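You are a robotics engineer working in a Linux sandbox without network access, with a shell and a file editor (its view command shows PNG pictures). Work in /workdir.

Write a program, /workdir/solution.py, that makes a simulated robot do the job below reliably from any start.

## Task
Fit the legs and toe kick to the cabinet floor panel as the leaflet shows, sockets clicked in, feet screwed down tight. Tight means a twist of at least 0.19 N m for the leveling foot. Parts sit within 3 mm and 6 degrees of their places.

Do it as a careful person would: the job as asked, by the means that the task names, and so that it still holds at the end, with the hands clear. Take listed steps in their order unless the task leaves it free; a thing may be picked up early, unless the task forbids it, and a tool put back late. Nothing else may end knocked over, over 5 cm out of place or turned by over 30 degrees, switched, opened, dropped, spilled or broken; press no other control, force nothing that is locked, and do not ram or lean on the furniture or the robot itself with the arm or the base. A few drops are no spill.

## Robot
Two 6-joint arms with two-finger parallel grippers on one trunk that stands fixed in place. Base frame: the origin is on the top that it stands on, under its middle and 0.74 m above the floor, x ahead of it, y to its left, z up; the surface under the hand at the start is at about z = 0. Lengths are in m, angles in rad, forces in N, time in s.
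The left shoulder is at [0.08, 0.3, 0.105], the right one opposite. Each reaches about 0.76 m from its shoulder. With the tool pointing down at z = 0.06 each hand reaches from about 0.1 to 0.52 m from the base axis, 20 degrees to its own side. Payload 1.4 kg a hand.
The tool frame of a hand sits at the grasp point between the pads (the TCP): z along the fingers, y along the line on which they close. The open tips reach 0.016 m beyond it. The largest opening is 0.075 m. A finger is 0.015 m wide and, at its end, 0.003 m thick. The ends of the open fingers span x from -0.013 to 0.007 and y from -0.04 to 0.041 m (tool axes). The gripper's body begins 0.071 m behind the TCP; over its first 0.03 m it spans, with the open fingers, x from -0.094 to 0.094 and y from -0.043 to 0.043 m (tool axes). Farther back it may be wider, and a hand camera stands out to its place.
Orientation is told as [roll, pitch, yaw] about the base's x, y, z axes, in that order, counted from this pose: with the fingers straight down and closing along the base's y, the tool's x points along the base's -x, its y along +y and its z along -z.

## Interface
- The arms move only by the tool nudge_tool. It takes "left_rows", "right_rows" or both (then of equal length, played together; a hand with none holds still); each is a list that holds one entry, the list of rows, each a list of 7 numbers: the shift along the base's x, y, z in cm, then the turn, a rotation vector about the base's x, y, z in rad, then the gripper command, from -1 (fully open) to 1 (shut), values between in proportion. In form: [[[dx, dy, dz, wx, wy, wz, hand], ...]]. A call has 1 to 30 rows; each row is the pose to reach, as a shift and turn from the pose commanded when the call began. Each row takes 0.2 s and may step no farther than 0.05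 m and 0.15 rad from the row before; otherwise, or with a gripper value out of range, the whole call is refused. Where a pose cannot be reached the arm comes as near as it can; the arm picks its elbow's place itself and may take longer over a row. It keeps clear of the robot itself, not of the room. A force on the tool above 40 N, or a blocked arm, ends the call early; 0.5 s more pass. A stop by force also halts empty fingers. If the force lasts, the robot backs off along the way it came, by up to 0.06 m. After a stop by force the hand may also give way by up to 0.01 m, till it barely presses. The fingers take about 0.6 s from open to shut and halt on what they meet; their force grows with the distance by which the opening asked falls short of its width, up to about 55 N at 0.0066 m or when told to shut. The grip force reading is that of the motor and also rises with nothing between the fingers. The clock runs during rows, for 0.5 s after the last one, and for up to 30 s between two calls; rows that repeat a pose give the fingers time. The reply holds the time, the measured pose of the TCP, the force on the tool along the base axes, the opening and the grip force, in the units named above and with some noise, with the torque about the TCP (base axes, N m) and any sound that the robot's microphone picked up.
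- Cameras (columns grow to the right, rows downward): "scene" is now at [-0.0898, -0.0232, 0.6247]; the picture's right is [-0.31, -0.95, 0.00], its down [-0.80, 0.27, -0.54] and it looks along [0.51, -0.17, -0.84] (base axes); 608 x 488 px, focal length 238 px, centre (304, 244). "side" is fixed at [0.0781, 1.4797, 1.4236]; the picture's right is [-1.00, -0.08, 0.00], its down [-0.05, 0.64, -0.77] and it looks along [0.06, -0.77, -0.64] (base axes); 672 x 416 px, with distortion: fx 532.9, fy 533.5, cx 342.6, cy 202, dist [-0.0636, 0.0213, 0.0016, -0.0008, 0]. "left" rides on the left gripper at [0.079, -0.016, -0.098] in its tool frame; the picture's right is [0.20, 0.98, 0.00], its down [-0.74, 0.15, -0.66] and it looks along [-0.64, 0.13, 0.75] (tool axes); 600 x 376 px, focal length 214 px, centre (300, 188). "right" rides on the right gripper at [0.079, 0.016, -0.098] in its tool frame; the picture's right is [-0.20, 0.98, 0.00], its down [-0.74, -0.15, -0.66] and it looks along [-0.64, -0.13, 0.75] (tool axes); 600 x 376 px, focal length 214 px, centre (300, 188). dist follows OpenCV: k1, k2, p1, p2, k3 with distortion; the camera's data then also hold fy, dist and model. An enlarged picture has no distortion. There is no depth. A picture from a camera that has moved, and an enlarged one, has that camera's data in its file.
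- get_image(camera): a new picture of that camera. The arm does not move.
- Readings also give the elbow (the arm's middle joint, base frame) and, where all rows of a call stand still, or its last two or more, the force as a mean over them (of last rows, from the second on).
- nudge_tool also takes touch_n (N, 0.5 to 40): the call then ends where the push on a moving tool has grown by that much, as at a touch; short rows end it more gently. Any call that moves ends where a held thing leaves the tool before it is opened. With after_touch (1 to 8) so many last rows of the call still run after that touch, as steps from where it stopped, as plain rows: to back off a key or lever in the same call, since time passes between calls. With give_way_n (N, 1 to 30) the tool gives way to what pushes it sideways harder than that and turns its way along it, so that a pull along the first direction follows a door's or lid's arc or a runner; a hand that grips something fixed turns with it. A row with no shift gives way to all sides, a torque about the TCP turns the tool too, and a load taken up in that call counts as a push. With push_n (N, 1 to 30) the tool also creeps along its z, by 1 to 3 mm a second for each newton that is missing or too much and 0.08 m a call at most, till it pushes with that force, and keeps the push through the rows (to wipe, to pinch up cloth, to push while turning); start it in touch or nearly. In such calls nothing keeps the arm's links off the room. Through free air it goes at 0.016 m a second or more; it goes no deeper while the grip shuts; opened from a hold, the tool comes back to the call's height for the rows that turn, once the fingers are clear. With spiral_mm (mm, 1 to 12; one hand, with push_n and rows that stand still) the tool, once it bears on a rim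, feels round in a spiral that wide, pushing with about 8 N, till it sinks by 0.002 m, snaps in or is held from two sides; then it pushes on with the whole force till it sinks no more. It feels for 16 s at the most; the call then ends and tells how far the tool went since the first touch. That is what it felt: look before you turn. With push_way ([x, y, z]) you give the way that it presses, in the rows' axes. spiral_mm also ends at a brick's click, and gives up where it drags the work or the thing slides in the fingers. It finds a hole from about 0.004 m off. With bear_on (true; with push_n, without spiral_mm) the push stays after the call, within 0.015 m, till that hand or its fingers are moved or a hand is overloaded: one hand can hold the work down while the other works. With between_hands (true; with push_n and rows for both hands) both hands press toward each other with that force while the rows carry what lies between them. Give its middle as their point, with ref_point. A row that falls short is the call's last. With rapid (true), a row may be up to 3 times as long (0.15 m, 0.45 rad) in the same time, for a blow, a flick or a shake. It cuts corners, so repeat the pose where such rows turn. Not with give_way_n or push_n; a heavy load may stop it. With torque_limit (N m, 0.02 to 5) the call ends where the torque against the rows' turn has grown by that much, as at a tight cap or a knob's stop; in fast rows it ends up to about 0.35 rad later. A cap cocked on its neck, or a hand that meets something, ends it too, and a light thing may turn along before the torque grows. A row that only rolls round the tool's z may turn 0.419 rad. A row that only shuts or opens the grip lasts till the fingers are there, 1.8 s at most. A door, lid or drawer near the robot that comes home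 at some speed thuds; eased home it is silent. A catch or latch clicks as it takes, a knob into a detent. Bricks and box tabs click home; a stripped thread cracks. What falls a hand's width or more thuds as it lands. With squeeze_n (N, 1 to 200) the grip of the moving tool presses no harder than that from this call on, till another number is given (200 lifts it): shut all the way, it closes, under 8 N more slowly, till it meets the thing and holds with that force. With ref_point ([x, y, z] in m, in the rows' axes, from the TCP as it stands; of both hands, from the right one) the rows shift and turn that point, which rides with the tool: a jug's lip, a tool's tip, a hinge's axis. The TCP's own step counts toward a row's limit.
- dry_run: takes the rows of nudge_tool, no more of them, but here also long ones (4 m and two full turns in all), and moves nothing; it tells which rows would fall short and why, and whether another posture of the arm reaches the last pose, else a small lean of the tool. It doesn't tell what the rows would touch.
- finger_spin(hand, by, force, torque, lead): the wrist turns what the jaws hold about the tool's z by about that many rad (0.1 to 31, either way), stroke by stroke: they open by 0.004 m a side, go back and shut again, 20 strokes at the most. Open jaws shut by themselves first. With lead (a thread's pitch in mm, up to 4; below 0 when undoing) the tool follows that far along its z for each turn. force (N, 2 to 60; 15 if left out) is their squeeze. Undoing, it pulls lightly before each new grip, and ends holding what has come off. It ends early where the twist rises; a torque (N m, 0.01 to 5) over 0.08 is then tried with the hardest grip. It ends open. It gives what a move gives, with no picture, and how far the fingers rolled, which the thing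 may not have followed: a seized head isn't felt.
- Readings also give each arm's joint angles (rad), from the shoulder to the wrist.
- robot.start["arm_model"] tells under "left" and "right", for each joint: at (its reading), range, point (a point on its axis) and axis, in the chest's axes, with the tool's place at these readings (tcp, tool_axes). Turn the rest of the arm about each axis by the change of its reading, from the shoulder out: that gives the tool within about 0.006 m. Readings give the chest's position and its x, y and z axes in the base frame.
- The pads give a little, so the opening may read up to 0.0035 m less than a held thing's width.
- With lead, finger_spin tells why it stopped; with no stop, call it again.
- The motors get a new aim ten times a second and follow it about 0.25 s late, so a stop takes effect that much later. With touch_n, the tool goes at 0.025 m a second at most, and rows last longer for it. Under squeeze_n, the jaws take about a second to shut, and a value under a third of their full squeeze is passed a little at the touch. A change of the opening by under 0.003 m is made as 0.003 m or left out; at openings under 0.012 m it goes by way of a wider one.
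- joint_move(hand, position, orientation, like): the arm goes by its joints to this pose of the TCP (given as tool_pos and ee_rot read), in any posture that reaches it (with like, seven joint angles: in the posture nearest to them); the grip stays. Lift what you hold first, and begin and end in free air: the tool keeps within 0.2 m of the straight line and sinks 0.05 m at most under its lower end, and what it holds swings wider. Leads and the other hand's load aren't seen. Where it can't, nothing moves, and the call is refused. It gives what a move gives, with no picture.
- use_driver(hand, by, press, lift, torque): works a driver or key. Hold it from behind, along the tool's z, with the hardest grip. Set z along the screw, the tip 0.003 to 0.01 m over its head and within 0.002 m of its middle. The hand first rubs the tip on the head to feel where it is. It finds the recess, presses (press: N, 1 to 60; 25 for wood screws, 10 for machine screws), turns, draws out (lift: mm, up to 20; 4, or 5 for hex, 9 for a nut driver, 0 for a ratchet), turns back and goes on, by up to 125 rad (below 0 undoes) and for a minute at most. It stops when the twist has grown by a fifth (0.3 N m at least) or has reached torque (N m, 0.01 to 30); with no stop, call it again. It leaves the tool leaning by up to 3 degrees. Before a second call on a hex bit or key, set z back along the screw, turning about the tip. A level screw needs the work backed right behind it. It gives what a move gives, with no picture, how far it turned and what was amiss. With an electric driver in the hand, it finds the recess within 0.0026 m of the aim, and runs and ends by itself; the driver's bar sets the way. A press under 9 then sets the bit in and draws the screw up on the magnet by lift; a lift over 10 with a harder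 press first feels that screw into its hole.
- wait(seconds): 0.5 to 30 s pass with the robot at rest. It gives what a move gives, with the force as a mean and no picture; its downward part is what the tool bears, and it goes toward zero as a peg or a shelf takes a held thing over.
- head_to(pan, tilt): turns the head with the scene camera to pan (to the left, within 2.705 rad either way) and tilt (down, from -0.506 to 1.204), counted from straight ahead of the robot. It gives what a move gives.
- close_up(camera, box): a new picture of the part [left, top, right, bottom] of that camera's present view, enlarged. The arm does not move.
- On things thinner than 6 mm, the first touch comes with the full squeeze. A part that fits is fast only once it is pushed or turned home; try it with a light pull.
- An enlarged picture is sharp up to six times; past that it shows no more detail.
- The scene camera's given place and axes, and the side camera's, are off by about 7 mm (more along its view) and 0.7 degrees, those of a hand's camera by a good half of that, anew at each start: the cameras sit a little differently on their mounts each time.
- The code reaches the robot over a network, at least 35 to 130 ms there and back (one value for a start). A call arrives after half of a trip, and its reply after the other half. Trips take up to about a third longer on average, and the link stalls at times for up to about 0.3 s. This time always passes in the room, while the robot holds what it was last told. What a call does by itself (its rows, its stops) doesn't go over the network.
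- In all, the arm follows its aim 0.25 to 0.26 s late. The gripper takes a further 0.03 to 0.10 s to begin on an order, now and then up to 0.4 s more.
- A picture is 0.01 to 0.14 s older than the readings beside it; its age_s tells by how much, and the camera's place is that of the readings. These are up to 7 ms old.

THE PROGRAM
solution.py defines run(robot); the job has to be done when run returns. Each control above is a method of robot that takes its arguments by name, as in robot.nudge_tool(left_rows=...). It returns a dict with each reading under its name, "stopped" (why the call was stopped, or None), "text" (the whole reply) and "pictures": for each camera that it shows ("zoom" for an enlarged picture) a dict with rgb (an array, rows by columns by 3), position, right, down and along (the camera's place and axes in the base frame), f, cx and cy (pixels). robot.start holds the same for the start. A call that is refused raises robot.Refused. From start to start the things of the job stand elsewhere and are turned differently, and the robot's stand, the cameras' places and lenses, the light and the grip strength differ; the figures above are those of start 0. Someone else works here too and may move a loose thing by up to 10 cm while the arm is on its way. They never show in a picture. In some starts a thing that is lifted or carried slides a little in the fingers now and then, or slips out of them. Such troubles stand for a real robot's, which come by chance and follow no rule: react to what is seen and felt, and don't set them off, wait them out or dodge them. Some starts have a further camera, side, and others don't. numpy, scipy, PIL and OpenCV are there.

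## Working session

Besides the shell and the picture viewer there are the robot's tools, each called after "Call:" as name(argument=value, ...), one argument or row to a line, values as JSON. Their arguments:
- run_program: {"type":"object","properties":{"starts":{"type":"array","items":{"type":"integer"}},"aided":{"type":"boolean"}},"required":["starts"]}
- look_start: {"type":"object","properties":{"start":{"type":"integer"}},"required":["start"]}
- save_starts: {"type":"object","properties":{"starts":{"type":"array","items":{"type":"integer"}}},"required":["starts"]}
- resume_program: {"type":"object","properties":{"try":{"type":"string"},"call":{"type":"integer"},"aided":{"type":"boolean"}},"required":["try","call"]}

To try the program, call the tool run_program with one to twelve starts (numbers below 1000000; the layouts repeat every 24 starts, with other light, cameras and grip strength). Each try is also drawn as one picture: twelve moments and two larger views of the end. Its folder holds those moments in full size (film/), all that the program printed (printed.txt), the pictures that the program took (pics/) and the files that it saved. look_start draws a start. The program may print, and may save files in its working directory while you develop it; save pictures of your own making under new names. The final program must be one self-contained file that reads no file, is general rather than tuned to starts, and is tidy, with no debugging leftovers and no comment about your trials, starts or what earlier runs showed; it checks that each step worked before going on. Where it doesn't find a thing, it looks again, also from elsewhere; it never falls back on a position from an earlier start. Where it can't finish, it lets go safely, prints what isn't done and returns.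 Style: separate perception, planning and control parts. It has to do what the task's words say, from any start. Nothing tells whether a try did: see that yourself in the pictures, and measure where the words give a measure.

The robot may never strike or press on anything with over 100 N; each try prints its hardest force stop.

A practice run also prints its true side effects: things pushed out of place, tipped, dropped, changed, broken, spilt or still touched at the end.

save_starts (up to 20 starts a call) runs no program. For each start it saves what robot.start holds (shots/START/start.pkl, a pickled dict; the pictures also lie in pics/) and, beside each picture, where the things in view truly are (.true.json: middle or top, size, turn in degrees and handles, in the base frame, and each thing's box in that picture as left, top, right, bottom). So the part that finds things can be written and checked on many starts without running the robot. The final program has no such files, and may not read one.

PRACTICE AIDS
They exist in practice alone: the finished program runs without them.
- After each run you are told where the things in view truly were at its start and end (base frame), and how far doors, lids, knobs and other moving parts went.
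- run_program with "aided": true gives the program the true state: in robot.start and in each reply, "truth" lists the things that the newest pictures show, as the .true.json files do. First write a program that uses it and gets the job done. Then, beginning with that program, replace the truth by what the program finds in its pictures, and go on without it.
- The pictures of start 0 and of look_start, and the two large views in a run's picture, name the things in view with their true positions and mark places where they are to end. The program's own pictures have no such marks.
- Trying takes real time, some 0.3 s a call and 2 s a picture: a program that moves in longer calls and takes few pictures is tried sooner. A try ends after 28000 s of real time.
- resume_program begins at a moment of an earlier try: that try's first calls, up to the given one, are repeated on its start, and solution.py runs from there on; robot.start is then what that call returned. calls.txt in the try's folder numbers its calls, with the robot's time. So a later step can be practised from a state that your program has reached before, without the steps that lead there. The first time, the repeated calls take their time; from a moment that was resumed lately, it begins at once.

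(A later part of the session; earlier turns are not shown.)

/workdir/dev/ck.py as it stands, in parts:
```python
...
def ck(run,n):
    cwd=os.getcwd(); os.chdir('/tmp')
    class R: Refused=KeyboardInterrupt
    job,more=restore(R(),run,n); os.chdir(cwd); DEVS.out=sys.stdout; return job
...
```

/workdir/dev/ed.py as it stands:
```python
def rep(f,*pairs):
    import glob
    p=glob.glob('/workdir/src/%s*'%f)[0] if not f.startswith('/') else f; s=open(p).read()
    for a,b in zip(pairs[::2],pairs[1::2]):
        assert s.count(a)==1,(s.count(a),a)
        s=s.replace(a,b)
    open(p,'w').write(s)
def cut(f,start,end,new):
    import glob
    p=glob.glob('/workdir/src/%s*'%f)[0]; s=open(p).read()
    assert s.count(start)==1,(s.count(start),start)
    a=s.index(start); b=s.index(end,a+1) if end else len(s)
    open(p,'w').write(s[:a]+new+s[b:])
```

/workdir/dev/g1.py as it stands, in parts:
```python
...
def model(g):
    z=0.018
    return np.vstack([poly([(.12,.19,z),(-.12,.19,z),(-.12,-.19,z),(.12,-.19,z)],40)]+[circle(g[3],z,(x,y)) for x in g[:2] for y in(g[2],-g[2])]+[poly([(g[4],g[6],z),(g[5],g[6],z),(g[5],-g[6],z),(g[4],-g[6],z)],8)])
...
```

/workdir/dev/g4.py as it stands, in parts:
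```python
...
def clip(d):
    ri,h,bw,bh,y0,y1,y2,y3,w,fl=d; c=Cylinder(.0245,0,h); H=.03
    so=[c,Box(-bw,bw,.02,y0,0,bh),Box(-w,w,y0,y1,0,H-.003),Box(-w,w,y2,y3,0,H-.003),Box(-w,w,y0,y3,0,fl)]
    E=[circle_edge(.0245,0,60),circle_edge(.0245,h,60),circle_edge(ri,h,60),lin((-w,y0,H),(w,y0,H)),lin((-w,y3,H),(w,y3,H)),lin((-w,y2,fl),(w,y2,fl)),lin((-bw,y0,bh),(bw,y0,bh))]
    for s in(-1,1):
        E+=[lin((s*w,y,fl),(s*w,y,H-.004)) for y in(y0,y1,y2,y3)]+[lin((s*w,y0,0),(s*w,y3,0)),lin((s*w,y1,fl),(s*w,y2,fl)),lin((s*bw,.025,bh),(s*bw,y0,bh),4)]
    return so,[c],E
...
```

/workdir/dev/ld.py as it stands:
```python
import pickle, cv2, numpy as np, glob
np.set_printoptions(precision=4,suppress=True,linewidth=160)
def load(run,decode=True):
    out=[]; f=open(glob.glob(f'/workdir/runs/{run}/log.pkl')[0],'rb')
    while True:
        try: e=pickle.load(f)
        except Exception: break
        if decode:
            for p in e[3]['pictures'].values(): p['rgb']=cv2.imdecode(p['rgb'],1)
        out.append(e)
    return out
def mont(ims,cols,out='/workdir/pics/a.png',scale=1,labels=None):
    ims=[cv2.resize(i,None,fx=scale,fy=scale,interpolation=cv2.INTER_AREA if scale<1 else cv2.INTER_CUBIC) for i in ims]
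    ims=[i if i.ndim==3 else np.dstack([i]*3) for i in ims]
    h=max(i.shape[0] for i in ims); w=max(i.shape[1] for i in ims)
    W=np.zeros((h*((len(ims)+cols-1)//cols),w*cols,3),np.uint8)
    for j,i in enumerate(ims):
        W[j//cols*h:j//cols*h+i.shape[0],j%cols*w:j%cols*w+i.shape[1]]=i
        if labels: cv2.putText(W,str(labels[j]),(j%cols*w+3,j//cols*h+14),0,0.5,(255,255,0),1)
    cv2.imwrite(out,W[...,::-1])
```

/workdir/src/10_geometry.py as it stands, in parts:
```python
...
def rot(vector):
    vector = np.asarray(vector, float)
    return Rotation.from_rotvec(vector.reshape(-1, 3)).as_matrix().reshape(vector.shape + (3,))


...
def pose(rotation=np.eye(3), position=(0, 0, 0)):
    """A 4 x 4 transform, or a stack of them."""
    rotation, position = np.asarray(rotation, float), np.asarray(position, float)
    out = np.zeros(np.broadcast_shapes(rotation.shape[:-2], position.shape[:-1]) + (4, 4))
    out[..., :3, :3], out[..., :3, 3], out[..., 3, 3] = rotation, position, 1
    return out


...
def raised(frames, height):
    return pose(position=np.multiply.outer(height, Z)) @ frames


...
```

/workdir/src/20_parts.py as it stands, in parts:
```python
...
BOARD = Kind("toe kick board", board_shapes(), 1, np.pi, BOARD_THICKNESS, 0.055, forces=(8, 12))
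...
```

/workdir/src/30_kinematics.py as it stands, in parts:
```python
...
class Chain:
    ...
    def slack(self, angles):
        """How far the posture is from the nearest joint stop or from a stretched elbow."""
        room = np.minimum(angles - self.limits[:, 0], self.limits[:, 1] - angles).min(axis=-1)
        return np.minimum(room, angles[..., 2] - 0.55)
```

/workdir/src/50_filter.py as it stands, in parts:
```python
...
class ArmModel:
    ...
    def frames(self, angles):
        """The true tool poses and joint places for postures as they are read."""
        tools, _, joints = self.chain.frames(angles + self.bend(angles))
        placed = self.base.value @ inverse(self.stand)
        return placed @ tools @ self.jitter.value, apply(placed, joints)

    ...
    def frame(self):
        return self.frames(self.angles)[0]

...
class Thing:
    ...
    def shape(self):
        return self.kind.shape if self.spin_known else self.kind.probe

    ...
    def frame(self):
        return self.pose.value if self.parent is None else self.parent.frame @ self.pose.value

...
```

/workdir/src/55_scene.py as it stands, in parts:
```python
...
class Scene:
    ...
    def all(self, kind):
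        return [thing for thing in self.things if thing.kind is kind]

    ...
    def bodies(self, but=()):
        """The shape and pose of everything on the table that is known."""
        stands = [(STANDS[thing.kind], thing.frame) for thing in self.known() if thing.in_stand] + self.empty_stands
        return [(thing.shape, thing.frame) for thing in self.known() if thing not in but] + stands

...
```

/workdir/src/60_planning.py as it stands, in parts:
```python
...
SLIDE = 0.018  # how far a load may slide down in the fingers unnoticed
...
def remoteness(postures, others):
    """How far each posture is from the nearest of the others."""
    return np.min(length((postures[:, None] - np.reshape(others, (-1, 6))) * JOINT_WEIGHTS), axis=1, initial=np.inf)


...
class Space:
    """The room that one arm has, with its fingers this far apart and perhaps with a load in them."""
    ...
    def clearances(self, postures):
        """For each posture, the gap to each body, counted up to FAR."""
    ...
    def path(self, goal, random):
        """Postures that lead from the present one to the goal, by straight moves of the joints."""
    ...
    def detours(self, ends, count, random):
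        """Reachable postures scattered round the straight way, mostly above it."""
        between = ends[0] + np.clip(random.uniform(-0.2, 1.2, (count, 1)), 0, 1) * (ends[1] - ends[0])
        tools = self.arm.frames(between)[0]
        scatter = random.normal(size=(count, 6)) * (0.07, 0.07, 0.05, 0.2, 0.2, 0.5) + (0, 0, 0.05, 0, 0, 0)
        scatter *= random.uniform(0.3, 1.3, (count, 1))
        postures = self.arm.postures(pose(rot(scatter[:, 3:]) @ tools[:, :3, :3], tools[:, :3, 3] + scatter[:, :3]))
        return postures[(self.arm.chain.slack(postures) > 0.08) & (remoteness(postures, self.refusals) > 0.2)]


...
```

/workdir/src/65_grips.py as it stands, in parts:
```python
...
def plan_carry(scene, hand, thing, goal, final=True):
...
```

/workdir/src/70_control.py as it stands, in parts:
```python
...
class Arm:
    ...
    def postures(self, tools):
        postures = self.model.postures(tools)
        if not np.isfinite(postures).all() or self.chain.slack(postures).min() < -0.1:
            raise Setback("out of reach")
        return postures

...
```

```bash
cd /workdir; sed -n 893,1085p runs/079_start212/out.txt | grep -vE "track|^\s+try" | cut -c1-190 | head -130
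```

```text
[422 972s] CARRY right toe kick board [0.31 0.03 0.  ] [ 0.34 -0.22  0.03] True 2.629906813732319 [ 15.69 -15.69  89.  ]
[423 974s]   move right t 698.3 tool [ 358.8 -187.4  177.3] lead [-670 -731  660  118  -46 -945] F [-5.7, -3.8, -4.2] T [0.0, 0.13, 0.1] w 0.0747  
[425 976s]    end 0.0 [0.77 0.45]
[426 979s]   move right t 702.4 tool [166.6 -20.8 163.7] lead [-951  303 -385  282  -14  746] F [2.1, 3.0, 1.8] T [-0.04, 0.07, -0.1] w 0.0747  
[428 980s]    end 0.0 [0.9  0.08]
[429 983s]   move right t 706.1 tool [300.4  36.7 110.3] lead [  283  -539   442   -76  -266 -1282] F [-0.8, 0.4, -0.4] T [0.0, 0.11, 0.13] w 0.0357  
[432 986s]   move right t 709.9 tool [303.5  32.8  85.5] lead [   3   12 -108  101   -3    0] F [2.6, 4.8, 2.6] T [-0.05, 0.06, -0.06] w 0.0357  
[434 990s]   move right t 713.3 tool [303.1  32.9  65.1] lead [ -5  -4 -71  78  -2  -5] F [2.7, 2.5, 1.9] T [-0.11, 0.03, 0.01] w 0.0357  
[434 990s] pick miss [-0.15 -0.15  0.97  2.88 -6.61 -0.88] [-0.69  0.45  1.94 -0.43 -1.06 -0.5 ]
[435 991s]   move right t 714.7 tool [303.2  32.7  65. ] lead [-3  4  2 -5 -4 -6] F [0.5, 1.7, 1.9] T [-0.01, 0.05, -0.04] w 0.0118  
[435 991s] gripped 0.0118 0.012
[436 993s]   move right t 716.8 tool [303.1  33.2 108.6] lead [  -2    1  180 -189    1   -5] F [-0.3, 0.1, -0.4] T [0.01, 0.01, -0.01] w 0.0  STOP row 4 (right hand): the held thing left th
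[436 993s] SETBACK stopped in row 4 (right hand): the held thing left the tool; the commanded pose is now the measured one 
[436 993s] LOST toe kick board 0.0
[437 994s]   move right t 718.0 tool [303.2  33.2 108.6] lead [ 0  1 -2  2 -2  0] F [-0.2, -0.4, -0.4] T [0.0, -0.01, -0.02] w 0.02  
[438 996s]   move right t 719.9 tool [201.  -45.9 169.7] lead [  67  438 -316 -251  290 -525] F [1.2, 4.8, 2.9] T [0.06, -0.17, 0.03] w 0.075  
[439 996s]   move right t 720.8 tool [201.  -45.6 169.5] lead [-2  0  0  2 -2  3] F [-0.4, -0.2, -0.6] T [-0.02, -0.01, 0.03] w 0.075 ANCHOR 
[440 997s]     seat toe kick board q 0.86 n 107 s 8.0 d 0.38 [ 341 -217   26] None 
[440 997s]     FOUND toe kick board q 0.86 n 107 s 8.0 d 0.38 [ 341 -217   26] True 
[440 997s] missing []
[440 997s] checkpoint 440 []
[440 997s] CARRY right toe kick board [ 0.34 -0.22  0.03] [ 0.34 -0.22  0.03] True 4.128838192158524 [  7.85   7.85 -89.75]
[441 999s]   move right t 723.6 tool [280.5 -68.1 182.1] lead [175  32   0 292  22 998] F [-3.8, -2.0, -4.6] T [-0.05, 0.13, -0.07] w 0.075  
[443 1002s]    end None [0.23 0.21]
[444 1005s]   move right t 727.7 tool [ 309.8 -389.4  172.7] lead [1041  305 -337  150  -60  570] F [4.8, 0.8, 4.1] T [0.09, 0.09, 0.01] w 0.075  
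[446 1007s]    end None [0.3  0.18]
[447 1010s]   move right t 731.4 tool [ 320.5 -124.3  176.3] lead [-802 -233  207  -89   73 -800] F [-5.5, -3.6, -5.7] T [-0.01, -0.12, 0.05] w 0.075  
[449 1012s]    end None [0.17 0.17]
[450 1015s]   move right t 735.3 tool [ 303.3 -449.7  163.3] lead [989   9 -28 -45 -83 864] F [3.4, -1.4, 3.9] T [0.08, -0.05, -0.02] w 0.075  
[452 1017s]    end None [0.24 0.23]
[452 1017s] SETBACK the toe kick board is not where it was 
[452 1017s] checkpoint 452 []
[453 1021s]   move right t 740.4 tool [ 289.5 -225.8  213.6] lead [-1041   262   -48  -171   -54   981] F [4.4, 0.1, 4.2] T [0.06, 0.13, -0.03] w 0.075  
[454 1022s]     seat toe kick board q 0.31 n 201 s 15.4 d 0.30 [ 344 -208   31] None 
[454 1023s]     try toe kick board q 0.82 n 223 s 11.5 d 0.58 [403 167   8] None 
[454 1023s]     try toe kick board q 0.76 n 230 s 10.0 d 0.57 [359 168   7] None 
[454 1023s]     try toe kick board q 0.39 n 230 s 0.3 d 0.59 [365 188   4] None 
[454 1023s]     try toe kick board q 0.82 n 166 s 0.9 d 0.45 [307  33   4] None 
[454 1023s]     try toe kick board q 0.82 n 166 s 1.0 d 0.45 [307  33   4] None 
[454 1023s]     try toe kick board q 0.68 n 167 s 13.5 d 0.44 [304  18   6] None 
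[454 1023s]     FOUND toe kick board q 0.82 n 166 s 1.0 d 0.45 [307  33   4] True 
[454 1023s] missing []
[454 1023s] CARRY right toe kick board [0.31 0.03 0.  ] [ 0.34 -0.22  0.03] True 3.137368359075647 [-15.69 -15.69 -89.  ]
[455 1026s]   move right t 744.1 tool [132.2  12.2 170.6] lead [ -717  -238    15   331   143 -1678] F [1.2, -1.2, -0.1] T [-0.04, -0.06, 0.1] w 0.075  
[457 1029s]    end 0.0 [0.71 0.35]
[458 1033s]   move right t 749.2 tool [ 191.7 -453.8  199.6] lead [2103  216    0 -398  -74  510] F [1.0, -3.7, 3.4] T [0.06, -0.07, 0.06] w 0.075  
[459 1038s]   move left t 754.4 tool [310.  143.2 194.9] lead [-1556  -334   221     1     3  1355] F [0.9, 1.1, -1.3] T [-0.08, -0.03, 0.03] w 0.075  
[461 1042s]    end -0.25 [0.96 0.04]
[462 1048s]   move left t 760.5 tool [189.4 455.4 198.9] lead [ 1561   338  -238    11     2 -1340] F [0.8, -0.3, -0.3] T [0.01, 0.06, -0.05] w 0.075  
[463 1051s]   move right t 764.8 tool [298.9  29.7 112.3] lead [-1823  -786   481   163  -252  -925] F [-4.8, -7.5, -2.7] T [0.01, 0.08, 0.04] w 0.036  
[466 1055s]   move right t 768.5 tool [300.8  31.   86. ] lead [ -1   5 -99  97   1   0] F [1.6, 1.9, 2.6] T [-0.09, 0.06, -0.01] w 0.036  
[468 1059s]   move right t 772.0 tool [302.1  32.5  67.7] lead [ -1  -1 -63  75  -1  -4] F [0.0, 0.6, 2.2] T [-0.07, 0.1, -0.05] w 0.036  
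[468 1059s] pick miss [ 0.73  1.28  3.41  9.51 -6.47 -1.99] [ 0.17  0.76  4.78  3.83 -2.55 -0.82]
[469 1061s]   move right t 775.3 tool [301.1  31.3  65.8] lead [ 0  6  6 -9  3  1] F [-1.6, -2.9, 0.5] T [0.06, 0.02, -0.04] w 0.036  
[469 1061s] pick miss [-0.25  0.08  1.54  4.73 -0.57  1.11] [-0.    0.82  5.86  6.19 -2.83 -0.26]
[470 1063s]   move right t 776.6 tool [300.9  31.   64.4] lead [ 0 10  5 -6  2 -1] F [-1.8, -1.3, 2.7] T [0.01, -0.01, -0.07] w 0.0118  
[470 1063s] gripped 0.0118 0.012
[471 1065s]   move right t 778.1 tool [298.2  28.6 101.3] lead [   1    9  154 -179    8   -2] F [-2.7, -3.9, -5.6] T [0.16, -0.07, -0.02] w 0.0118  
[471 1113s] SETBACK no free path 
[471 1113s] checkpoint 471 []
[472 1146s]   move right t 808.9 tool [297.9  28.9 103. ] lead [ -2 -11 -20   4   4  -4] F [0.1, -0.8, -2.5] T [0.08, -0.01, 0.03] w 0.0118  
[473 1150s]   move left t 812.5 tool [169.1 149.9 211.1] lead [-1744    72     2     3    49    -5] F [1.9, 0.5, 0.3] T [-0.02, -0.05, -0.03] w 0.075  
[475 1155s]    end 0.25 [0.82 0.31]
[475 1155s]    aside True [15.72 -0.23 58.31] [-39.99 245.05  17.22] 
[478 1162s]   move right t 817.5 tool [298.3  30.4  88.6] lead [ -9 -27 -38  28 -13  -8] F [1.4, 2.0, 0.7] T [-0.09, 0.04, -0.02] w 0.0118  
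[479 1165s]   move right t 820.8 tool [300.3  32.2  91.4] lead [  0 -10  15 -17   3  -3] F [1.2, 2.7, -0.3] T [-0.09, -0.01, -0.01] w 0.0118  
[480 1169s]   move right t 824.1 tool [299.9  31.6  91.8] lead [ -1 -16   9 -22   3   2] F [1.9, 3.1, -0.6] T [-0.05, 0.05, 0.01] w 0.0118  
[481 1174s]   move right t 828.0 tool [302.2  33.2  68.7] lead [  1 -18 -90  91   4  -2] F [2.0, 3.4, 1.7] T [-0.02, -0.1, -0.03] w 0.0118  
[482 1175s]   move right t 829.2 tool [301.4  33.3  66.5] lead [  0  -8   1 -10   6   0] F [2.9, 4.0, 0.6] T [-0.05, 0.06, -0.01] w 0.0357  
[483 1176s]   move right t 830.7 tool [301.   32.7 108.2] lead [   1   -9  171 -188    7    3] F [-2.2, -5.7, -4.4] T [0.1, -0.04, -0.01] w 0.0357  
[483 1176s] CARRY right toe kick board [0.31 0.03 0.  ] [ 0.34 -0.22  0.03] True 1.9146051975766618 [-15.69 -15.69 -89.  ]
[484 1179s]   move left t 834.5 tool [190.6 452.6 199. ] lead [1759  -70   -7    6  -36   31] F [0.1, 0.7, 1.9] T [-0.14, 0.03, -0.07] w 0.075  
[485 1181s]   move right t 837.0 tool [165.    8.6 170.5] lead [-246  449 -351  109  300  853] F [-1.2, 1.3, -0.6] T [0.02, -0.03, -0.11] w 0.0747  
[487 1182s]    end 0.25 [0.71 0.1 ]
[488 1186s]   move right t 841.8 tool [ 192.8 -453.2  202.1] lead [2071  344 -144 -260  -35   63] F [3.5, -1.2, 2.6] T [0.0, -0.1, -0.02] w 0.0747  
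[489 1189s]   move left t 847.1 tool [309.6 142.  177.8] lead [-1567  -237    39   137   -10  1564] F [0.2, 0.6, 1.2] T [0.03, 0.15, 0.06] w 0.075  
[491 1191s]    end 0.0 [0.92 0.12]
[492 1195s]   move left t 853.1 tool [191.5 458.2 201.3] lead [ 1587   235   -39  -141    18 -1540] F [4.4, 2.1, 4.8] T [0.04, 0.04, -0.1] w 0.075  
[493 1198s]   move right t 857.5 tool [298.6  28.9 111. ] lead [-1820  -781   465   174  -247  -923] F [-0.9, -1.2, -1.1] T [-0.07, 0.1, -0.05] w 0.0357  
[496 1203s]   move right t 861.5 tool [304.1  34.6  95.8] lead [ 60 -83  77 -56 147  40] F [2.0, 1.9, 2.1] T [-0.08, 0.07, -0.03] w 0.0357  
[498 1206s]   move right t 864.9 tool [304.6  33.5  72. ] lead [  1   1 -84  78   1   0] F [0.3, 0.9, 1.9] T [-0.09, 0.03, -0.04] w 0.0357  
[498 1206s] pick miss [  1.83   0.88   7.42  16.01 -14.12   0.09] [-0.43 -0.15  5.63 -0.93  0.67  0.53]
[499 1208s]   move right t 868.2 tool [303.8  32.1  65.4] lead [-1  8 -7  1 -2  1] F [1.1, 1.6, 2.6] T [-0.11, 0.05, -0.02] w 0.0357  
[499 1208s] pick miss [  1.03  -0.55   0.86   9.15 -10.44   0.7 ] [ 0.29 -0.54  6.23  3.64 -4.56  0.88]
[500 1210s]   move right t 869.5 tool [304.   31.9  65.3] lead [ 2 17  0 -3 -3  1] F [-1.3, 0.4, 2.9] T [-0.04, -0.17, -0.04] w 0.0118  
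[500 1210s] gripped 0.0118 0.012
[501 1212s]   move right t 870.9 tool [302.8  30.2 109. ] lead [   2   16  174 -185   -5    0] F [-4.6, -6.6, -8.3] T [0.12, -0.02, -0.01] w 0.0118  
[501 1249s] SETBACK no free path 
[501 1249s] checkpoint 501 []
[502 1316s]   move right t 902.4 tool [307.   -3.1 199.4] lead [145 205  16 -76 187  -5] F [1.7, 2.8, -1.6] T [-0.07, -0.11, -0.06] w 0.0118  
[503 1318s]   move right t 903.8 tool [305.6 -79.6 217.3] lead [ 224   82 -104  -75  260  663] F [3.7, 3.5, -1.5] T [-0.03, -0.11, -0.1] w 0.0118  
[504 1322s]   move right t 906.4 tool [ 348.1 -218.4  214.6] lead [  64  148 -206   46 -526 1001] F [2.9, 1.5, -0.1] T [0.04, 0.07, -0.06] w 0.0118  
[505 1324s]   move right t 907.8 tool [ 340.1 -221.   132.3] lead [ 148  -60 -242   77  367  481] F [-2.6, 1.5, -0.4] T [-0.14, 0.03, -0.1] w 0.0118  
```

```bash
cd /workdir; cat src/70_control.py; cat src/65_grips.py
```

```text
# ======================================================================================
# Control: one arm
# ======================================================================================

USUAL_TRAIL = np.r_[3 * MM * Z, 0, 0, 0]
TRAIL_STEP = np.repeat([8 * MM, 1.5 * DEG], 3)


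class Arm:
    """Moves one arm.  Its joints are springs with friction: they trail their aims, and push as far as these lead."""

    STIFFNESS = np.array([80, 80, 80, 10, 10, 10])
    SHAKE = np.outer([1, 0, -0.8, 0, 0.6, 0, -0.4, 0], [0.010, 0, 0, 0, 0.018, 0.016])

    def __init__(self, robot, scene, hand):
        self.robot, self.scene, self.hand, self.model = robot, scene, hand, scene.arms[hand]
        self.chain, self.aim = self.model.chain, self.model.angles
        self.grip, self.load, self.heard, self.adrift = -1.0, None, "", False
        self.trail, self.twist = USUAL_TRAIL, 0.0

    def take(self, reply):
        rotation = Rotation.from_euler("xyz", reply[self.hand + "_ee_rot"]).as_matrix() @ TOOL_DOWN
        self.model.read(self.chain.backward(pose(rotation, reply[self.hand + "_tool_pos"])))
        self.model.opening, self.twist = reply[self.hand + "_width"], reply[self.hand + "_ft_torque"][2]
        self.heard += " ".join(line for line in reply["text"].splitlines() if line.startswith("heard"))
        self.reply = reply  #DEV

    def rows(self, aims):
        steps = difference(self.chain.forward(aims), self.chain.forward(self.aim)) * np.repeat([100, 1], 3)
        return {self.hand + "_rows": [np.c_[steps, np.full(len(steps), self.grip)].tolist()]}

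    def can_reach(self, tool, rise, force):
        """Asks the robot, where the hand gets near its body, whether it will come down to this pose and push there."""
        postures = self.model.postures(raised(tool, np.array([0, -0.02, rise])))
        postures = np.vstack([postures, postures[-1] + 2 * self.SHAKE[[0, 2]]])
        postures = np.vstack([postures, self.pushing(tool, 1.1 * force)]) if force else postures
        space = Space(self.scene, self.hand, MAX_OPENING, alone=True)
        for posture in postures[space.own_gap(*arm_spheres(self.model, postures, space.on_tool)) < 0.025]:
            if "no clear posture" in self.robot.dry_run(**self.rows(np.linspace(self.aim, posture, 9)[1:]))["text"]:
                self.scene.refusals[self.hand].append(postures[0])
                note("REFUSED", self.hand, tool[:3, 3], postures[0])  #DEV
                return False
        return True

    def send(self, aims, grip=None):
        """Plays a row for each aim, and more where the step to it is too long."""
        aims, self.grip = self.spaced(aims, 0.045, at_least=1), self.grip if grip is None else grip
        for batch in np.array_split(aims, 1 + (len(aims) - 1) // 30):
            reply = self.robot.nudge_tool(**self.rows(batch))
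            self.take(reply)
            note_move(self, None)  #DEV
            short = re.search(r"out of reach.*?\(row (\d+): (.*?);", reply["text"])
            if reply["stopped"]:
                self.aim, self.adrift = self.model.angles, True
                raise Stopped(reply["stopped"])
            if short:
                reached, refused = np.vstack([self.aim, batch])[int(short[1]) - 1:][:2]
                self.aim, self.adrift = (reached + refused) / 2, True
                self.scene.refusals[self.hand].append(self.model.angles)
                self.anchor(reached)
                raise Stopped(short[2])
            self.aim = batch[-1]

    def anchor(self, angles):
        """Rows count from the pose last commanded.  After a stop that is unknown, so this commands one outright."""
        tool = self.chain.forward(angles)
        orientation = Rotation.from_matrix(tool[:3, :3] @ TOOL_DOWN).as_euler("xyz")
        with contextlib.suppress(self.robot.Refused):
            self.take(self.robot.joint_move(hand=self.hand, position=tool[:3, 3].tolist(),
                                            orientation=orientation.tolist(), like=np.insert(angles, 2, 0.0).tolist()))
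            self.aim, self.adrift = angles, False
            note_move(self, "ANCHOR")  #DEV

    def spaced(self, aims, pace, at_least=0):
        """Aims along straight moves of the joints through these, with the tool going at most so far in a row."""
        fine = np.vstack([self.aim] + [np.linspace(a, b, 9)[1:] for a, b in zip([self.aim, *aims], aims)])
        tools = self.chain.forward(fine)
        steps = difference(tools[1:], tools[:-1])
        rows = np.maximum(length(steps[:, :3]) / pace, length(steps[:, 3:]) / 0.135).reshape(-1, 8) + 1e-9
        if at_least:
            rows *= np.ceil(rows.sum(axis=1, keepdims=True)) / rows.sum(axis=1, keepdims=True)
        rows = np.r_[0, np.cumsum(rows)]
        marks = np.linspace(0, rows[-1], 1 + max(1, int(np.ceil(rows[-1] - 1e-6))))[1:]
        return np.transpose([np.interp(marks, rows, joint) for joint in fine.T])

    def postures(self, tools):
        postures = self.model.postures(tools)
        if not np.isfinite(postures).all() or self.chain.slack(postures).min() < -0.1:
            raise Setback("out of reach")
        return postures

    def travel(self, goal, extra=(), opening=None):
        """Goes round the obstacles to a posture."""
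        space = Space(self.scene, self.hand, max(self.model.opening, opening or 0), self.load, extra=extra, slide=SLIDE)
        for via in space.path(goal, self.scene.random):
            self.send(self.spaced([via], 0.035), None if opening is None else grip_command(opening))
        if self.adrift:
            self.anchor(self.model.angles)

    def move(self, tool, pace=0.015):
        """Moves the tool straight to a pose."""
        start = self.model.frame
        step = difference(tool, start)
        shares = np.linspace(0, 1, 2 + int(length(step[:3]) / 0.015 + length(step[3:]) / 0.2))[1:]
        self.send(self.spaced(self.postures(nudged(start, np.outer(shares, step))), pace))

    def rise(self, height):
        self.move(raised(self.model.frame, height))

    def get_clear(self):
        """Rises, as far as the arm can, till the hand and its load are off everything.

        Where the robot's own body was in the way, it rises outward.
        """
        cornered = remoteness(self.model.angles[None], self.scene.refusals[self.hand])[0] < 0.1
        outward = np.r_[self.model.frame[:2, 3] - self.chain.base, 0]
        heights = np.arange(0.024 * cornered, 0.081, 0.008)
        tools = pose(np.eye(3), np.outer(heights, Z + cornered * outward / length(outward))) @ self.model.frame
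        postures = self.model.postures(tools)
        gaps = Space(self.scene, self.hand, self.model.opening, self.load, alone=True).clearances(postures).min(axis=1)
        reachable = np.minimum.accumulate(self.chain.slack(postures)) > 0
        best = np.argmax(np.minimum(gaps, 0.012) * reachable + reachable + (gaps < 0.012) * 0.01 * heights)
        if heights[best] and reachable[best]:
            self.move(raised(tools[best], 2 * MM))

    def descend(self, tool, height=0.02, free=True):
        """Comes straight down on a pose from so high above it, and returns by how much it missed.

        A fading shake at the top frees the joints that hardly turn on the way down.  If the way is free, how far
        the tool trails is learnt for the next time.
        """
        aimed = nudged(tool, -self.trail)
        way = self.postures(raised(aimed, np.linspace(height, 0, 2 + int(height / 0.008))))
        below = (aimed[2, 3] + height - self.model.frame[2, 3]) > 0.008
        lift = [self.postures(raised(self.model.frame, 0.008))] if below else []
        self.send(np.vstack([*lift, way[0], way[0] + self.SHAKE, way[1:]]))
        miss = difference(self.model.frame, tool)
        learnt = free * np.clip(np.repeat([0.7, 0.5], 3) * miss, -TRAIL_STEP, TRAIL_STEP)
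        self.trail = np.clip(self.trail + learnt, -2 * TRAIL_STEP, 2 * TRAIL_STEP)
        return miss

    def lower(self, tool):
        """Carries a downward stroke on to a pose."""
        heights = np.linspace(self.model.frame[2, 3] - tool[2, 3], 0, 5)[1:]
        self.send(self.postures(raised(nudged(tool, -self.trail), heights)))

    def pushing(self, tools, force, sideways=np.zeros(3)):
        """Aims at which the tool, held at these poses, pushes down with this force and so much sideways."""
        postures = self.postures(tools)
        tool, axes, joints = self.chain.frames(postures)
        levers = np.cross(axes, apply(tool, [self.load.pose.value[:3, 3] if self.load else PAD]) - joints)
        push = sideways - np.multiply.outer(force, Z)
        return postures + (levers @ push[..., None])[..., 0] / self.STIFFNESS

    def holds(self, kind):
        return -5 * MM < self.model.opening - kind.width < 2.5 * MM

    def set_grip(self, command):
        self.send(np.array([self.aim] * 2), command)

    def look(self, zoom_on=None):
        """A picture from this hand's camera; enlarged, if points in the room are given to zoom on."""
        if zoom_on is None:
            return View(self.scene, self.hand, self.robot.get_image(camera=self.hand)["pictures"][self.hand])
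        whole = self.robot.start["pictures"][self.hand]
        size = np.array(whole["rgb"].shape[1::-1])
        points = apply(inverse(self.model.frame @ self.model.mount.value), zoom_on)
        pixels = points[:, :2] / points[:, 2:] * whole["f"] + (whole["cx"], whole["cy"])
        half = size / 2 * np.clip(((np.ptp(pixels, axis=0) + 20) / size).max(), 0.3, 1.0)
        middle = np.clip((pixels.min(axis=0) + pixels.max(axis=0)) / 2, half, size - half)
        box = np.r_[middle - half, middle + half].astype(int).tolist()
        return View(self.scene, self.hand, self.robot.close_up(camera=self.hand, box=box)["pictures"]["zoom"])


def grip_command(opening):
    return float(np.clip(1 - 2 * opening / MAX_OPENING, -1, 1))


# ======================================================================================
# Planning: grips and hand-overs
# ======================================================================================

GRIP_STEP = 10 * DEG
LEANS = np.arange(-40, 41, 10) * DEG
FACE_ON = LEANS > 15 * DEG  # with these the hand's camera looks along the axis of the part


def jaw_opening(kind):
    return min(MAX_OPENING, kind.width + (0.016 if kind is CLIP else 0.024))


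def grips_on(kind):
    """Tool poses in the part's frame, by turn about its axis and by lean, and what each costs in itself."""
    turns = np.array([-90, 90]) * DEG if kind is BOARD else np.arange(0, 2 * np.pi - 1e-6, GRIP_STEP)
    leaning = pose(rot(np.outer(LEANS, Y)) @ TOOL_DOWN) @ shift(*-PAD)
    grips = shift(z=kind.grip_height) @ spin(turns)[:, None] @ leaning
    spheres = hand_spheres(kind.width + 0.004)
    gaps = (kind.shape.distance(apply(grips, spheres[:, :3])) - spheres[:, 3]).min(axis=-1)
    if kind is CLIP:
        spheres = np.vstack([hand_spheres(opening) for opening in np.linspace(kind.width, jaw_opening(kind), 4)])
        slot = Shape(kind.shape.solids[1:])
        gaps = np.minimum(gaps, (slot.distance(apply(grips, spheres[:, :3])) - spheres[:, 3]).min(axis=-1) - 5 * MM)
    return grips, np.where(gaps > 0, (LEANS / (25 * DEG)) ** 2, np.inf)


GRIPS = {kind: grips_on(kind) for kind in KINDS if kind.width}


def pose_costs(space, tools, rise, committed=False):
    """How awkward it is to come straight down to each of these tool poses; infinite if it can't be done.

    A hand that is committed to its grip may use the reserve that was planned in.  After setbacks it is left more
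    and more to the robot to say how near to its own body a hand may come.
    """
    least_slack, least_gap = (0.02, -4 * MM) if committed else (0.06, 1 * MM)
    flat = tools.reshape(-1, 4, 4)
    postures = space.arm.postures(raised(flat, np.array([[0], [0.5], [1]]) * rise))
    slack = space.arm.chain.slack(postures).min(axis=0)
    refused = remoteness(postures[0], space.refusals)
    costs, reached = np.full(len(flat), np.inf), (slack > least_slack) & (refused > 0.08)
    if reached.any():
        gaps = space.clearances(postures[:, reached].reshape(-1, 6)).reshape(3, reached.sum(), -1).min(axis=0)
        cramped = np.sum(np.maximum(0, 1 - gaps / 0.02) ** 2, axis=1)
        strained = np.maximum(0, 1 - slack[reached] / 0.45) ** 2 + np.maximum(0, 1 - refused[reached] / 0.4)
        effort = remoteness(postures[2, reached], space.arm.angles)
        gaps[:, -1] += space.daring
        costs[reached] = np.where(gaps.min(axis=1) > least_gap, 4 * cramped + 3 * strained + 0.5 * effort, np.inf)
    return costs.reshape(tools.shape[:-2])


def is_hidden(space, tools, point):
    """For each tool pose, whether something stands between the hand's camera and the point."""
    eyes = (tools @ space.arm.mount.value)[..., None, :3, 3]
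    line = (point + np.linspace(0.1, 0.8, 12)[:, None] * (eyes - point)).reshape(-1, 12, 3)
    gaps = [space.gap(shape, frame, line, np.zeros(12)) for shape, frame in space.bodies]
    return (np.min(gaps, axis=0) < 4 * MM).reshape(tools.shape[:-2])


def grip_costs(scene, hand, thing, frame, any_turn=False):
    """The cost of each grip on a part at this pose; with any_turn, at the best of the poses that look the same."""
    kind, (grips, _) = thing.kind, GRIPS[thing.kind]
    space = Space(scene, hand, jaw_opening(kind), but=[thing], alone=True)
    costs = pose_costs(space, frame @ grips, kind.rise) + scene.random.uniform(0, scene.whim, grips.shape[:2])
    costs += ((frame @ grips)[..., 2, 1] / (10 * DEG)) ** 2  # jaws that aren't level may graze it on the way down
    if any_turn:
        costs += 8 * kind.flat * FACE_ON
        stride = int(round(kind.period / (2 * np.pi) * len(grips)))
        costs = np.min([np.roll(costs, k, axis=0) for k in range(0, len(grips), stride)], axis=0)
        return costs if thing.spin_known or kind is CLIP else (costs + np.minimum(costs, 20).mean(axis=0)) / 2
    return costs + 2.5 * is_hidden(space, raised(frame @ grips, kind.rise), apply(frame, kind.shape.middle)[0])


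class Carry:
    """One hand takes a part with this grip and brings it to the goal: its seat if final, else a stop on the way."""

    def __init__(self, hand, thing, grip, goal, cost, final):
        self.hand, self.thing, self.grip, self.goal, self.cost, self.final = hand, thing, grip, goal, cost, final
        self.tools = [goal @ grip] if thing.held else [thing.frame @ grip, goal @ grip]
        self.pushes = [0] * (len(self.tools) - 1) + [thing.kind.forces[0] if final else 0]


def cheapest(plans):
    return min((plan for plan in plans if plan and np.isfinite(plan.cost)), key=lambda plan: plan.cost, default=None)


def best_grip(kind, costs):
    grips, own = GRIPS[kind]
    return grips.reshape(-1, 4, 4)[np.argmin(costs + own)], np.min(costs + own)


def plan_arrival(scene, hand, thing, grip, goals, final, cost=0.0):
    """The carry to the handiest of these goals, with any turn that leaves the part looking the same."""
    goals = np.reshape(goals, (-1, 1, 4, 4)) @ spin(np.arange(0, 2 * np.pi - 1e-6, thing.kind.period))
    space = Space(scene, hand, jaw_opening(thing.kind), but=[thing], alone=True)
    costs = pose_costs(space, goals @ grip, thing.kind.rise, committed=thing.held)
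    if np.isfinite(costs).any():
        return Carry(hand, thing, grip, goals.reshape(-1, 4, 4)[costs.argmin()], cost, final)
    return None


def plan_carry(scene, hand, thing, goal, final=True):
    if thing.held:
        return plan_arrival(scene, hand, thing, inverse(thing.pose.value), goal, final)
    costs = grip_costs(scene, hand, thing, thing.frame)
    if np.isfinite(costs).any():
        grip, cost = best_grip(thing.kind, costs + grip_costs(scene, hand, thing, goal, any_turn=True))
        return cheapest([plan_arrival(scene, hand, thing, grip, goal, final, cost)])
    return None


def free_spots(scene, thing, hands):
    """Places on the table or the panel where a part can stand clear of all else, the handiest first."""
    spots = np.array(list(itertools.product(np.arange(0.1, 0.5, 0.02), np.arange(-0.5, 0.5, 0.02), [0.0])))
    on_panel = apply(inverse(scene.panel.frame), spots)
    over = np.all(abs(on_panel[:, :2]) < (0.12 - 0.03, 0.19 - 0.03), axis=1)
    over &= length(on_panel[:, None, :2] - HOLES).min(axis=1) > 0.055
    spots[over, 2] = PANEL_TOP
    bodies = scene.bodies(but=[thing]) + [(MAST, pose())] + [(ARM_BASE, arm.base.value) for arm in scene.arms.values()]
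    room = np.min([np.where(over & (shape is PANEL.shape), 1.0, shape.distance(apply(inverse(frame), spots + 0.01 * Z)))
                   for shape, frame in bodies], axis=0)
    room *= over | scene.is_table(spots)
    reach = np.max([length(spots[:, :2] - scene.arms[hand].chain.base) for hand in hands], axis=0)
    order = np.argsort(np.maximum(reach, 0.3) - np.minimum(room, 0.09))
    return apart([shift(*spot) for spot in spots[order][room[order] > 0.055][:150]], 0.035)


def plan_hand_over(scene, thing, goal):
    """A carry to a stop from which a hand, most often the other one, can take the part on to the goal."""
    own = GRIPS[thing.kind][1]
    takes = {hand: grip_costs(scene, hand, thing, thing.frame) for hand in HANDS}
    gives = {hand: grip_costs(scene, hand, thing, goal, any_turn=True) + own for hand in HANDS}
    options = []
    for first, second in itertools.product(HANDS, HANDS):
        if np.isinf(takes[first]).all() or np.isinf(gives[second]).all():
            continue
        for spot in free_spots(scene, thing, (first, second))[:4]:
            puts, retakes = (grip_costs(scene, hand, thing, spot) for hand in (first, second))
            for k in range(len(own)):
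                onward = (np.roll(retakes, -k, axis=0) + gives[second]).min()
                stop = spot @ spin(2 * np.pi * k / len(own))
                grip, cost = best_grip(thing.kind, takes[first] + np.roll(puts, -k, axis=0))
                both = 3 + max(cost, onward) + 0.3 * min(cost, onward)
                options.append(Carry(first, thing, grip, stop, both, final=False))
    return cheapest(options)


class Drag:
    """Shut fingers reach into a clip's ring with this grip, and slide it along the run to where it has more room."""

    OPENING = 0.012

    def __init__(self, hand, thing, grip, run, cost):
        self.hand, self.thing, self.grip, self.run, self.cost = hand, thing, grip, run, cost
        self.tools, self.pushes = [thing.frame @ grip, shift(*run) @ thing.frame @ grip], [0, 0]


def plan_drag(scene, clip):
    tips = pose(rot(np.outer(LEANS[abs(LEANS) < 25 * DEG], Y)) @ TOOL_DOWN) @ shift(z=-FINGER_TIP)
    inside = shift(*apply(clip.frame, 0.011 * Z)[0])
    tools = (inside @ spin(np.arange(0, 360, 20) * DEG)[:, None] @ tips).reshape(-1, 4, 4)
    skin, others, options = apply(clip.frame, clip.shape.skin()), scene.bodies(but=[clip]), []
    for hand, run in itertools.product(HANDS, ring(0.045, 0, 12)):
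        swept = skin + np.linspace(0, 1, 5)[:, None, None] * run
        gaps = np.array([shape.distance(apply(inverse(frame), swept)).min(axis=1) for shape, frame in others])
        if np.all(gaps > np.minimum(gaps[:, :1], 0.01 / (1 + scene.whim)) - 1 * MM):
            space = Space(scene, hand, Drag.OPENING, but=[clip], alone=True)
            costs = sum(pose_costs(space, shift(*at) @ tools, CLIP.rise) for at in (0 * run, run))
            costs += 3 * (1 - abs(tools[:, 2, 2])) / 0.06 + 10 * np.sum(np.maximum(0, 1 - gaps[:, -1] / 0.06) ** 2)
            options.append(Drag(hand, clip, inverse(clip.frame) @ tools[costs.argmin()], run, costs.min()))
    return cheapest(options)


def is_hemmed_in(scene, thing):
    """Whether a part is too awkward to take as it lies.  Each drag that didn't help makes do with more."""
    costs = [best_grip(thing.kind, grip_costs(scene, hand, thing, thing.frame))[1] for hand in HANDS]
    return min(costs) > (7 if lean(thing.frame) < 10 * DEG else 4) + scene.whim + scene.drags ** 2


def plan_fitting(scene, things, goal):
    """The best first carry, or drag, for bringing one of these parts to the goal."""
    if scene.drags < 8 and all(thing.kind is CLIP and is_hemmed_in(scene, thing) for thing in things):
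        drag = cheapest(plan_drag(scene, thing) for thing in things)
        if drag:
            return drag
    direct = cheapest(plan_carry(scene, hand, thing, goal) for hand in HANDS for thing in things)
    if direct and direct.cost < 11:
        return direct
    nearest = sorted(things, key=lambda thing: length(thing.frame[:3, 3] - goal[:3, 3]))
    hand_overs = filter(None, (plan_hand_over(scene, thing, goal) for thing in nearest if thing.kind is not BOARD))
    return cheapest([direct, next(hand_overs, None)])


def standing(frame, floor):
    return shift(*frame[:2, 3], floor) @ spin(heading(frame))


def plan_putting_down(scene, hand, thing):
    """A carry that takes a held part, gripped as it is, to a free spot; or the board back to its stands."""
    if thing.kind is BOARD:
        stops = [standing(frame, FIXTURE_FLOOR) for shape, frame in scene.empty_stands if shape is STANDS[BOARD]]
    else:
        turns = spin(np.arange(0, thing.kind.period, 20 * DEG))
        stops = [spot @ turns for spot in free_spots(scene, thing, [hand])[:12]]
    return plan_arrival(scene, hand, thing, inverse(thing.pose.value), stops, final=False)


class Strokes:
    """A hand screws a foot down by turning through these grips, again and again."""

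    def __init__(self, hand, foot, grips, cost):
        self.hand, self.grip, self.sweep, self.cost = hand, grips[0], (len(grips) - 1) * GRIP_STEP, cost
        self.tools, self.pushes = foot @ grips[[0, len(grips) // 2, -1]], [0, 0, 0]


def plan_strokes(scene, foot):
    grips, own = GRIPS[FOOT]
    frame, options = foot.frame @ shift(z=-THREAD_LENGTH), []
    for hand in HANDS:
        space = Space(scene, hand, MAX_OPENING, but=[foot], alone=True)
        costs = pose_costs(space, frame @ grips, THREAD_LENGTH + 0.02) + own
        for first, leaning in np.argwhere(np.isfinite(costs)):
            turns = (first - np.arange(len(grips))) % len(grips)
            turns = turns[:np.isinf(costs[turns, leaning]).argmax()]
            for count in range(4, len(turns) + 1):
                cost = np.sum(0.3 * costs[turns[:count], leaning] / count) + 60 / count
                options.append(Strokes(hand, frame, grips[turns[:count], leaning], cost))
    return cheapest(options)
```

```bash
cd /workdir/dev; cat > nfp.py <<'E'
from ck import *
import time
for n in (471,501):
    job=ck('079_start212',n); sc=job.scene; arm=job.arms['right']; th=arm.load
    seat=[s for s in job.seats if s.kind is BOARD][0]
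    goal=sc.panel.frame@seat.on_panel
    carry=plan_carry(sc,'right',th,goal)
    g=arm.postures(raised(carry.goal,BOARD.rise)@carry.grip)
    sp=Space(sc,'right',arm.model.opening,th,slide=SLIDE)
    ends=np.array([arm.model.angles,g]); gaps=sp.clearances(ends)
    print(n,'ends',np.round(ends,2)); 
    for k in range(gaps.shape[1]):
        if gaps[:,k].min()<0.03: print('  ',k,np.round(1e3*gaps[:,k],1), np.round(sp.bodies[k][1][:3,3],3) if k<len(sp.bodies) else '')
    print('refusals',np.round(remoteness(ends,sp.refusals),2), len(sp.refusals), 'stands',len(sc.empty_stands), 'rise',BOARD.rise)
    for seed in range(4):
        t=time.time()
        try: r=len(sp.path(g,np.random.default_rng(seed)))
        except Setback: r=None
        print(seed,r,round(time.time()-t,1))
E
python nfp.py
```

```text
471 ends [[ 0.96  0.43  1.36  1.13  1.83  0.9 ]
 [ 0.2   0.05  1.73  1.27  1.22 -1.39]]
   0 [21. 50.] [0. 0. 0.]
   6 [50.  18.9] [ 0.3  -0.08  0.01]
   8 [50. 19.] [ 0.3  -0.35  0.01]
   9 [50.   2.3] [ 0.3  -0.08  0.02]
   10 [50.   2.9] [ 0.3  -0.35  0.02]
   12 [50.  19.9] [ 0.3  -0.08  0.02]
   14 [50.  19.4] [ 0.3  -0.35  0.02]
   23 [-3.4 50. ] [0.31 0.03 0.  ]
   24 [-3.5 50. ] [0.31 0.03 0.01]
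refusals [0.55 1.02] 4 stands 6 rise 0.045
0 5 5.2
1 4 4.6
2 4 13.1
3 5 17.3
501 ends [[ 0.9   0.53  1.18  1.28  1.69  0.85]
 [ 0.3   0.09  1.69  1.3   1.39 -1.3 ]]
   6 [50. 19.] [ 0.3  -0.08  0.01]
   8 [50. 19.] [ 0.3  -0.35  0.01]
   9 [50.   2.4] [ 0.3  -0.08  0.02]
   10 [50.   2.9] [ 0.3  -0.35  0.02]
   12 [50. 20.] [ 0.3  -0.08  0.02]
   14 [50.  19.4] [ 0.3  -0.35  0.02]
   23 [ 5.2 50. ] [0.31 0.03 0.  ]
   24 [ 4.9 50. ] [0.31 0.03 0.01]
refusals [0.59 1.02] 4 stands 6 rise 0.045
0 5 9.0
1 None 32.7
2 4 39.1
3 3 30.4
```

```bash
cd /workdir/dev; cat > e1.py <<'E'
from ed import *
rep('60','''        """Reachable postures scattered round the straight way, mostly above it."""
        between = ends[0] + np.clip(random.uniform(-0.2, 1.2, (count, 1)), 0, 1) * (ends[1] - ends[0])
        tools = self.arm.frames(between)[0]
        scatter = random.normal(size=(count, 6)) * (0.07, 0.07, 0.05, 0.2, 0.2, 0.5) + (0, 0, 0.05, 0, 0, 0)
        scatter *= random.uniform(0.3, 1.3, (count, 1))
        postures = self.arm.postures(pose(rot(scatter[:, 3:]) @ tools[:, :3, :3], tools[:, :3, 3] + scatter[:, :3]))
''','''        """Reachable postures right above the straight way, and more that are scattered round it."""
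        shares = np.clip(random.uniform(-0.2, 1.2, count), 0, 1)
        scatter = random.normal(size=(count, 6)) * (0.07, 0.07, 0.05, 0.2, 0.2, 0.5) + (0, 0, 0.05, 0, 0, 0)
        scatter *= random.uniform(0.3, 1.3, (count, 1))
        for k, (share, height) in enumerate(itertools.product(np.linspace(0, 1, 6), (0.03, 0.06, 0.09, 0.12))):
            shares[k], scatter[k] = share, np.r_[height * Z, 0, 0, 0]
        tools = self.arm.frames(ends[0] + np.outer(shares, ends[1] - ends[0]))[0]
        postures = self.arm.postures(pose(rot(scatter[:, 3:]) @ tools[:, :3, :3], tools[:, :3, 3] + scatter[:, :3]))
''')
E
python e1.py; python nfp.py | grep -E "^[0-9]"
```

```text
471 ends [[ 0.96  0.43  1.36  1.13  1.83  0.9 ]
0 5 4.9
1 4 4.3
2 4 12.9
3 5 16.2
501 ends [[ 0.9   0.53  1.18  1.28  1.69  0.85]
0 5 7.3
1 None 38.4
2 5 38.2
3 3 27.2
```

```bash
cd /workdir/dev; cat > nfp2.py <<'E'
from ck import *
import time
for n in (501,):
    job=ck('079_start212',n); sc=job.scene; arm=job.arms['right']; th=arm.load
    seat=[s for s in job.seats if s.kind is BOARD][0]
    goal=sc.panel.frame@seat.on_panel
    carry=plan_carry(sc,'right',th,goal)
    g=arm.postures(raised(carry.goal,BOARD.rise)@carry.grip)
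    sp=Space(sc,'right',arm.model.opening,th,slide=SLIDE)
    ends=np.array([arm.model.angles,g])
    print(np.round(sp.arm.frames(ends)[0][:,:3,3],3), np.round(th.pose.value,3), np.round(th.frame,3))
    for share in np.linspace(0,1,6):
        for h in (0.03,0.06,0.09,0.12,0.15):
            t=sp.arm.frames(ends[0]+share*(ends[1]-ends[0]))[0]
            p=sp.arm.postures(raised(t,h)); 
            if not np.isfinite(p).all(): print(round(share,1),h,'nan'); continue
            gp=sp.clearances(p[None])[0]
            print(round(share,1),h,round(float(sp.arm.chain.slack(p)),2),gp.argmin(),round(1e3*gp.min(),1), end=' | ')
        print()
    print(len(sp.bodies), [ (k,[t.kind.name for t in sc.things if t.shape is b[0]][:1]) for k,b in enumerate(sp.bodies)])
E
python nfp2.py
```

```text
[[ 0.3   0.03  0.11]
 [ 0.34 -0.22  0.13]] [[ 0.    0.98 -0.18  0.01]
 [ 1.   -0.    0.   -0.  ]
 [ 0.   -0.18 -0.98  0.06]
 [ 0.    0.    0.    1.  ]] [[ 0.   -1.    0.    0.31]
 [ 1.    0.   -0.01  0.03]
 [ 0.01  0.    1.    0.05]
 [ 0.    0.    0.    1.  ]]
0.0 0.03 0.12 24 34.8 | 0.0 0.06 -0.04 4 41.5 | 0.0 0.09 -0.31 4 46.9 | 0.0 0.12 -0.55 3 50.0 | 0.0 0.15 -0.55 3 50.0 | 
0.2 0.03 0.12 13 -12.6 | 0.2 0.06 -0.03 13 -0.1 | 0.2 0.09 -0.22 13 10.5 | 0.2 0.12 -0.55 13 36.7 | 0.2 0.15 -0.55 13 49.8 | 
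0.4 0.03 0.12 12 -2.3 | 0.4 0.06 -0.02 12 5.1 | 0.4 0.09 -0.19 25 14.5 | 0.4 0.12 -0.55 25 -15.4 | 0.4 0.15 -0.56 25 -23.6 | 
0.6 0.03 0.12 9 28.1 | 0.6 0.06 -0.01 12 39.1 | 0.6 0.09 -0.17 2 50.0 | 0.6 0.12 -0.37 25 45.2 | 0.6 0.15 -0.61 25 38.1 | 
0.8 0.03 0.12 14 -8.9 | 0.8 0.06 -0.01 14 3.2 | 0.8 0.09 -0.15 14 25.7 | 0.8 0.12 -0.32 2 50.0 | 0.8 0.15 -0.66 2 50.0 | 
1.0 0.03 0.12 14 19.4 | 1.0 0.06 -0.01 14 21.8 | 1.0 0.09 -0.14 14 35.5 | 1.0 0.12 -0.3 2 50.0 | 1.0 0.15 -0.5 2 50.0 | 
25 [(0, []), (1, []), (2, []), (3, ['floor panel']), (4, ['leaflet']), (5, ['leg socket']), (6, ['leg socket']), (7, ['leg socket']), (8, ['leg socket']), (9, ['kick board clip']), (10, ['kick board clip']), (11, ['leg post']), (12, ['leg post']), (13, ['leg post']), (14, ['leg post']), (15, ['leveling foot']), (16, ['leveling foot']), (17, ['leveling foot']), (18, ['leveling foot']), (19, []), (20, []), (21, []), (22, []), (23, []), (24, [])]
```

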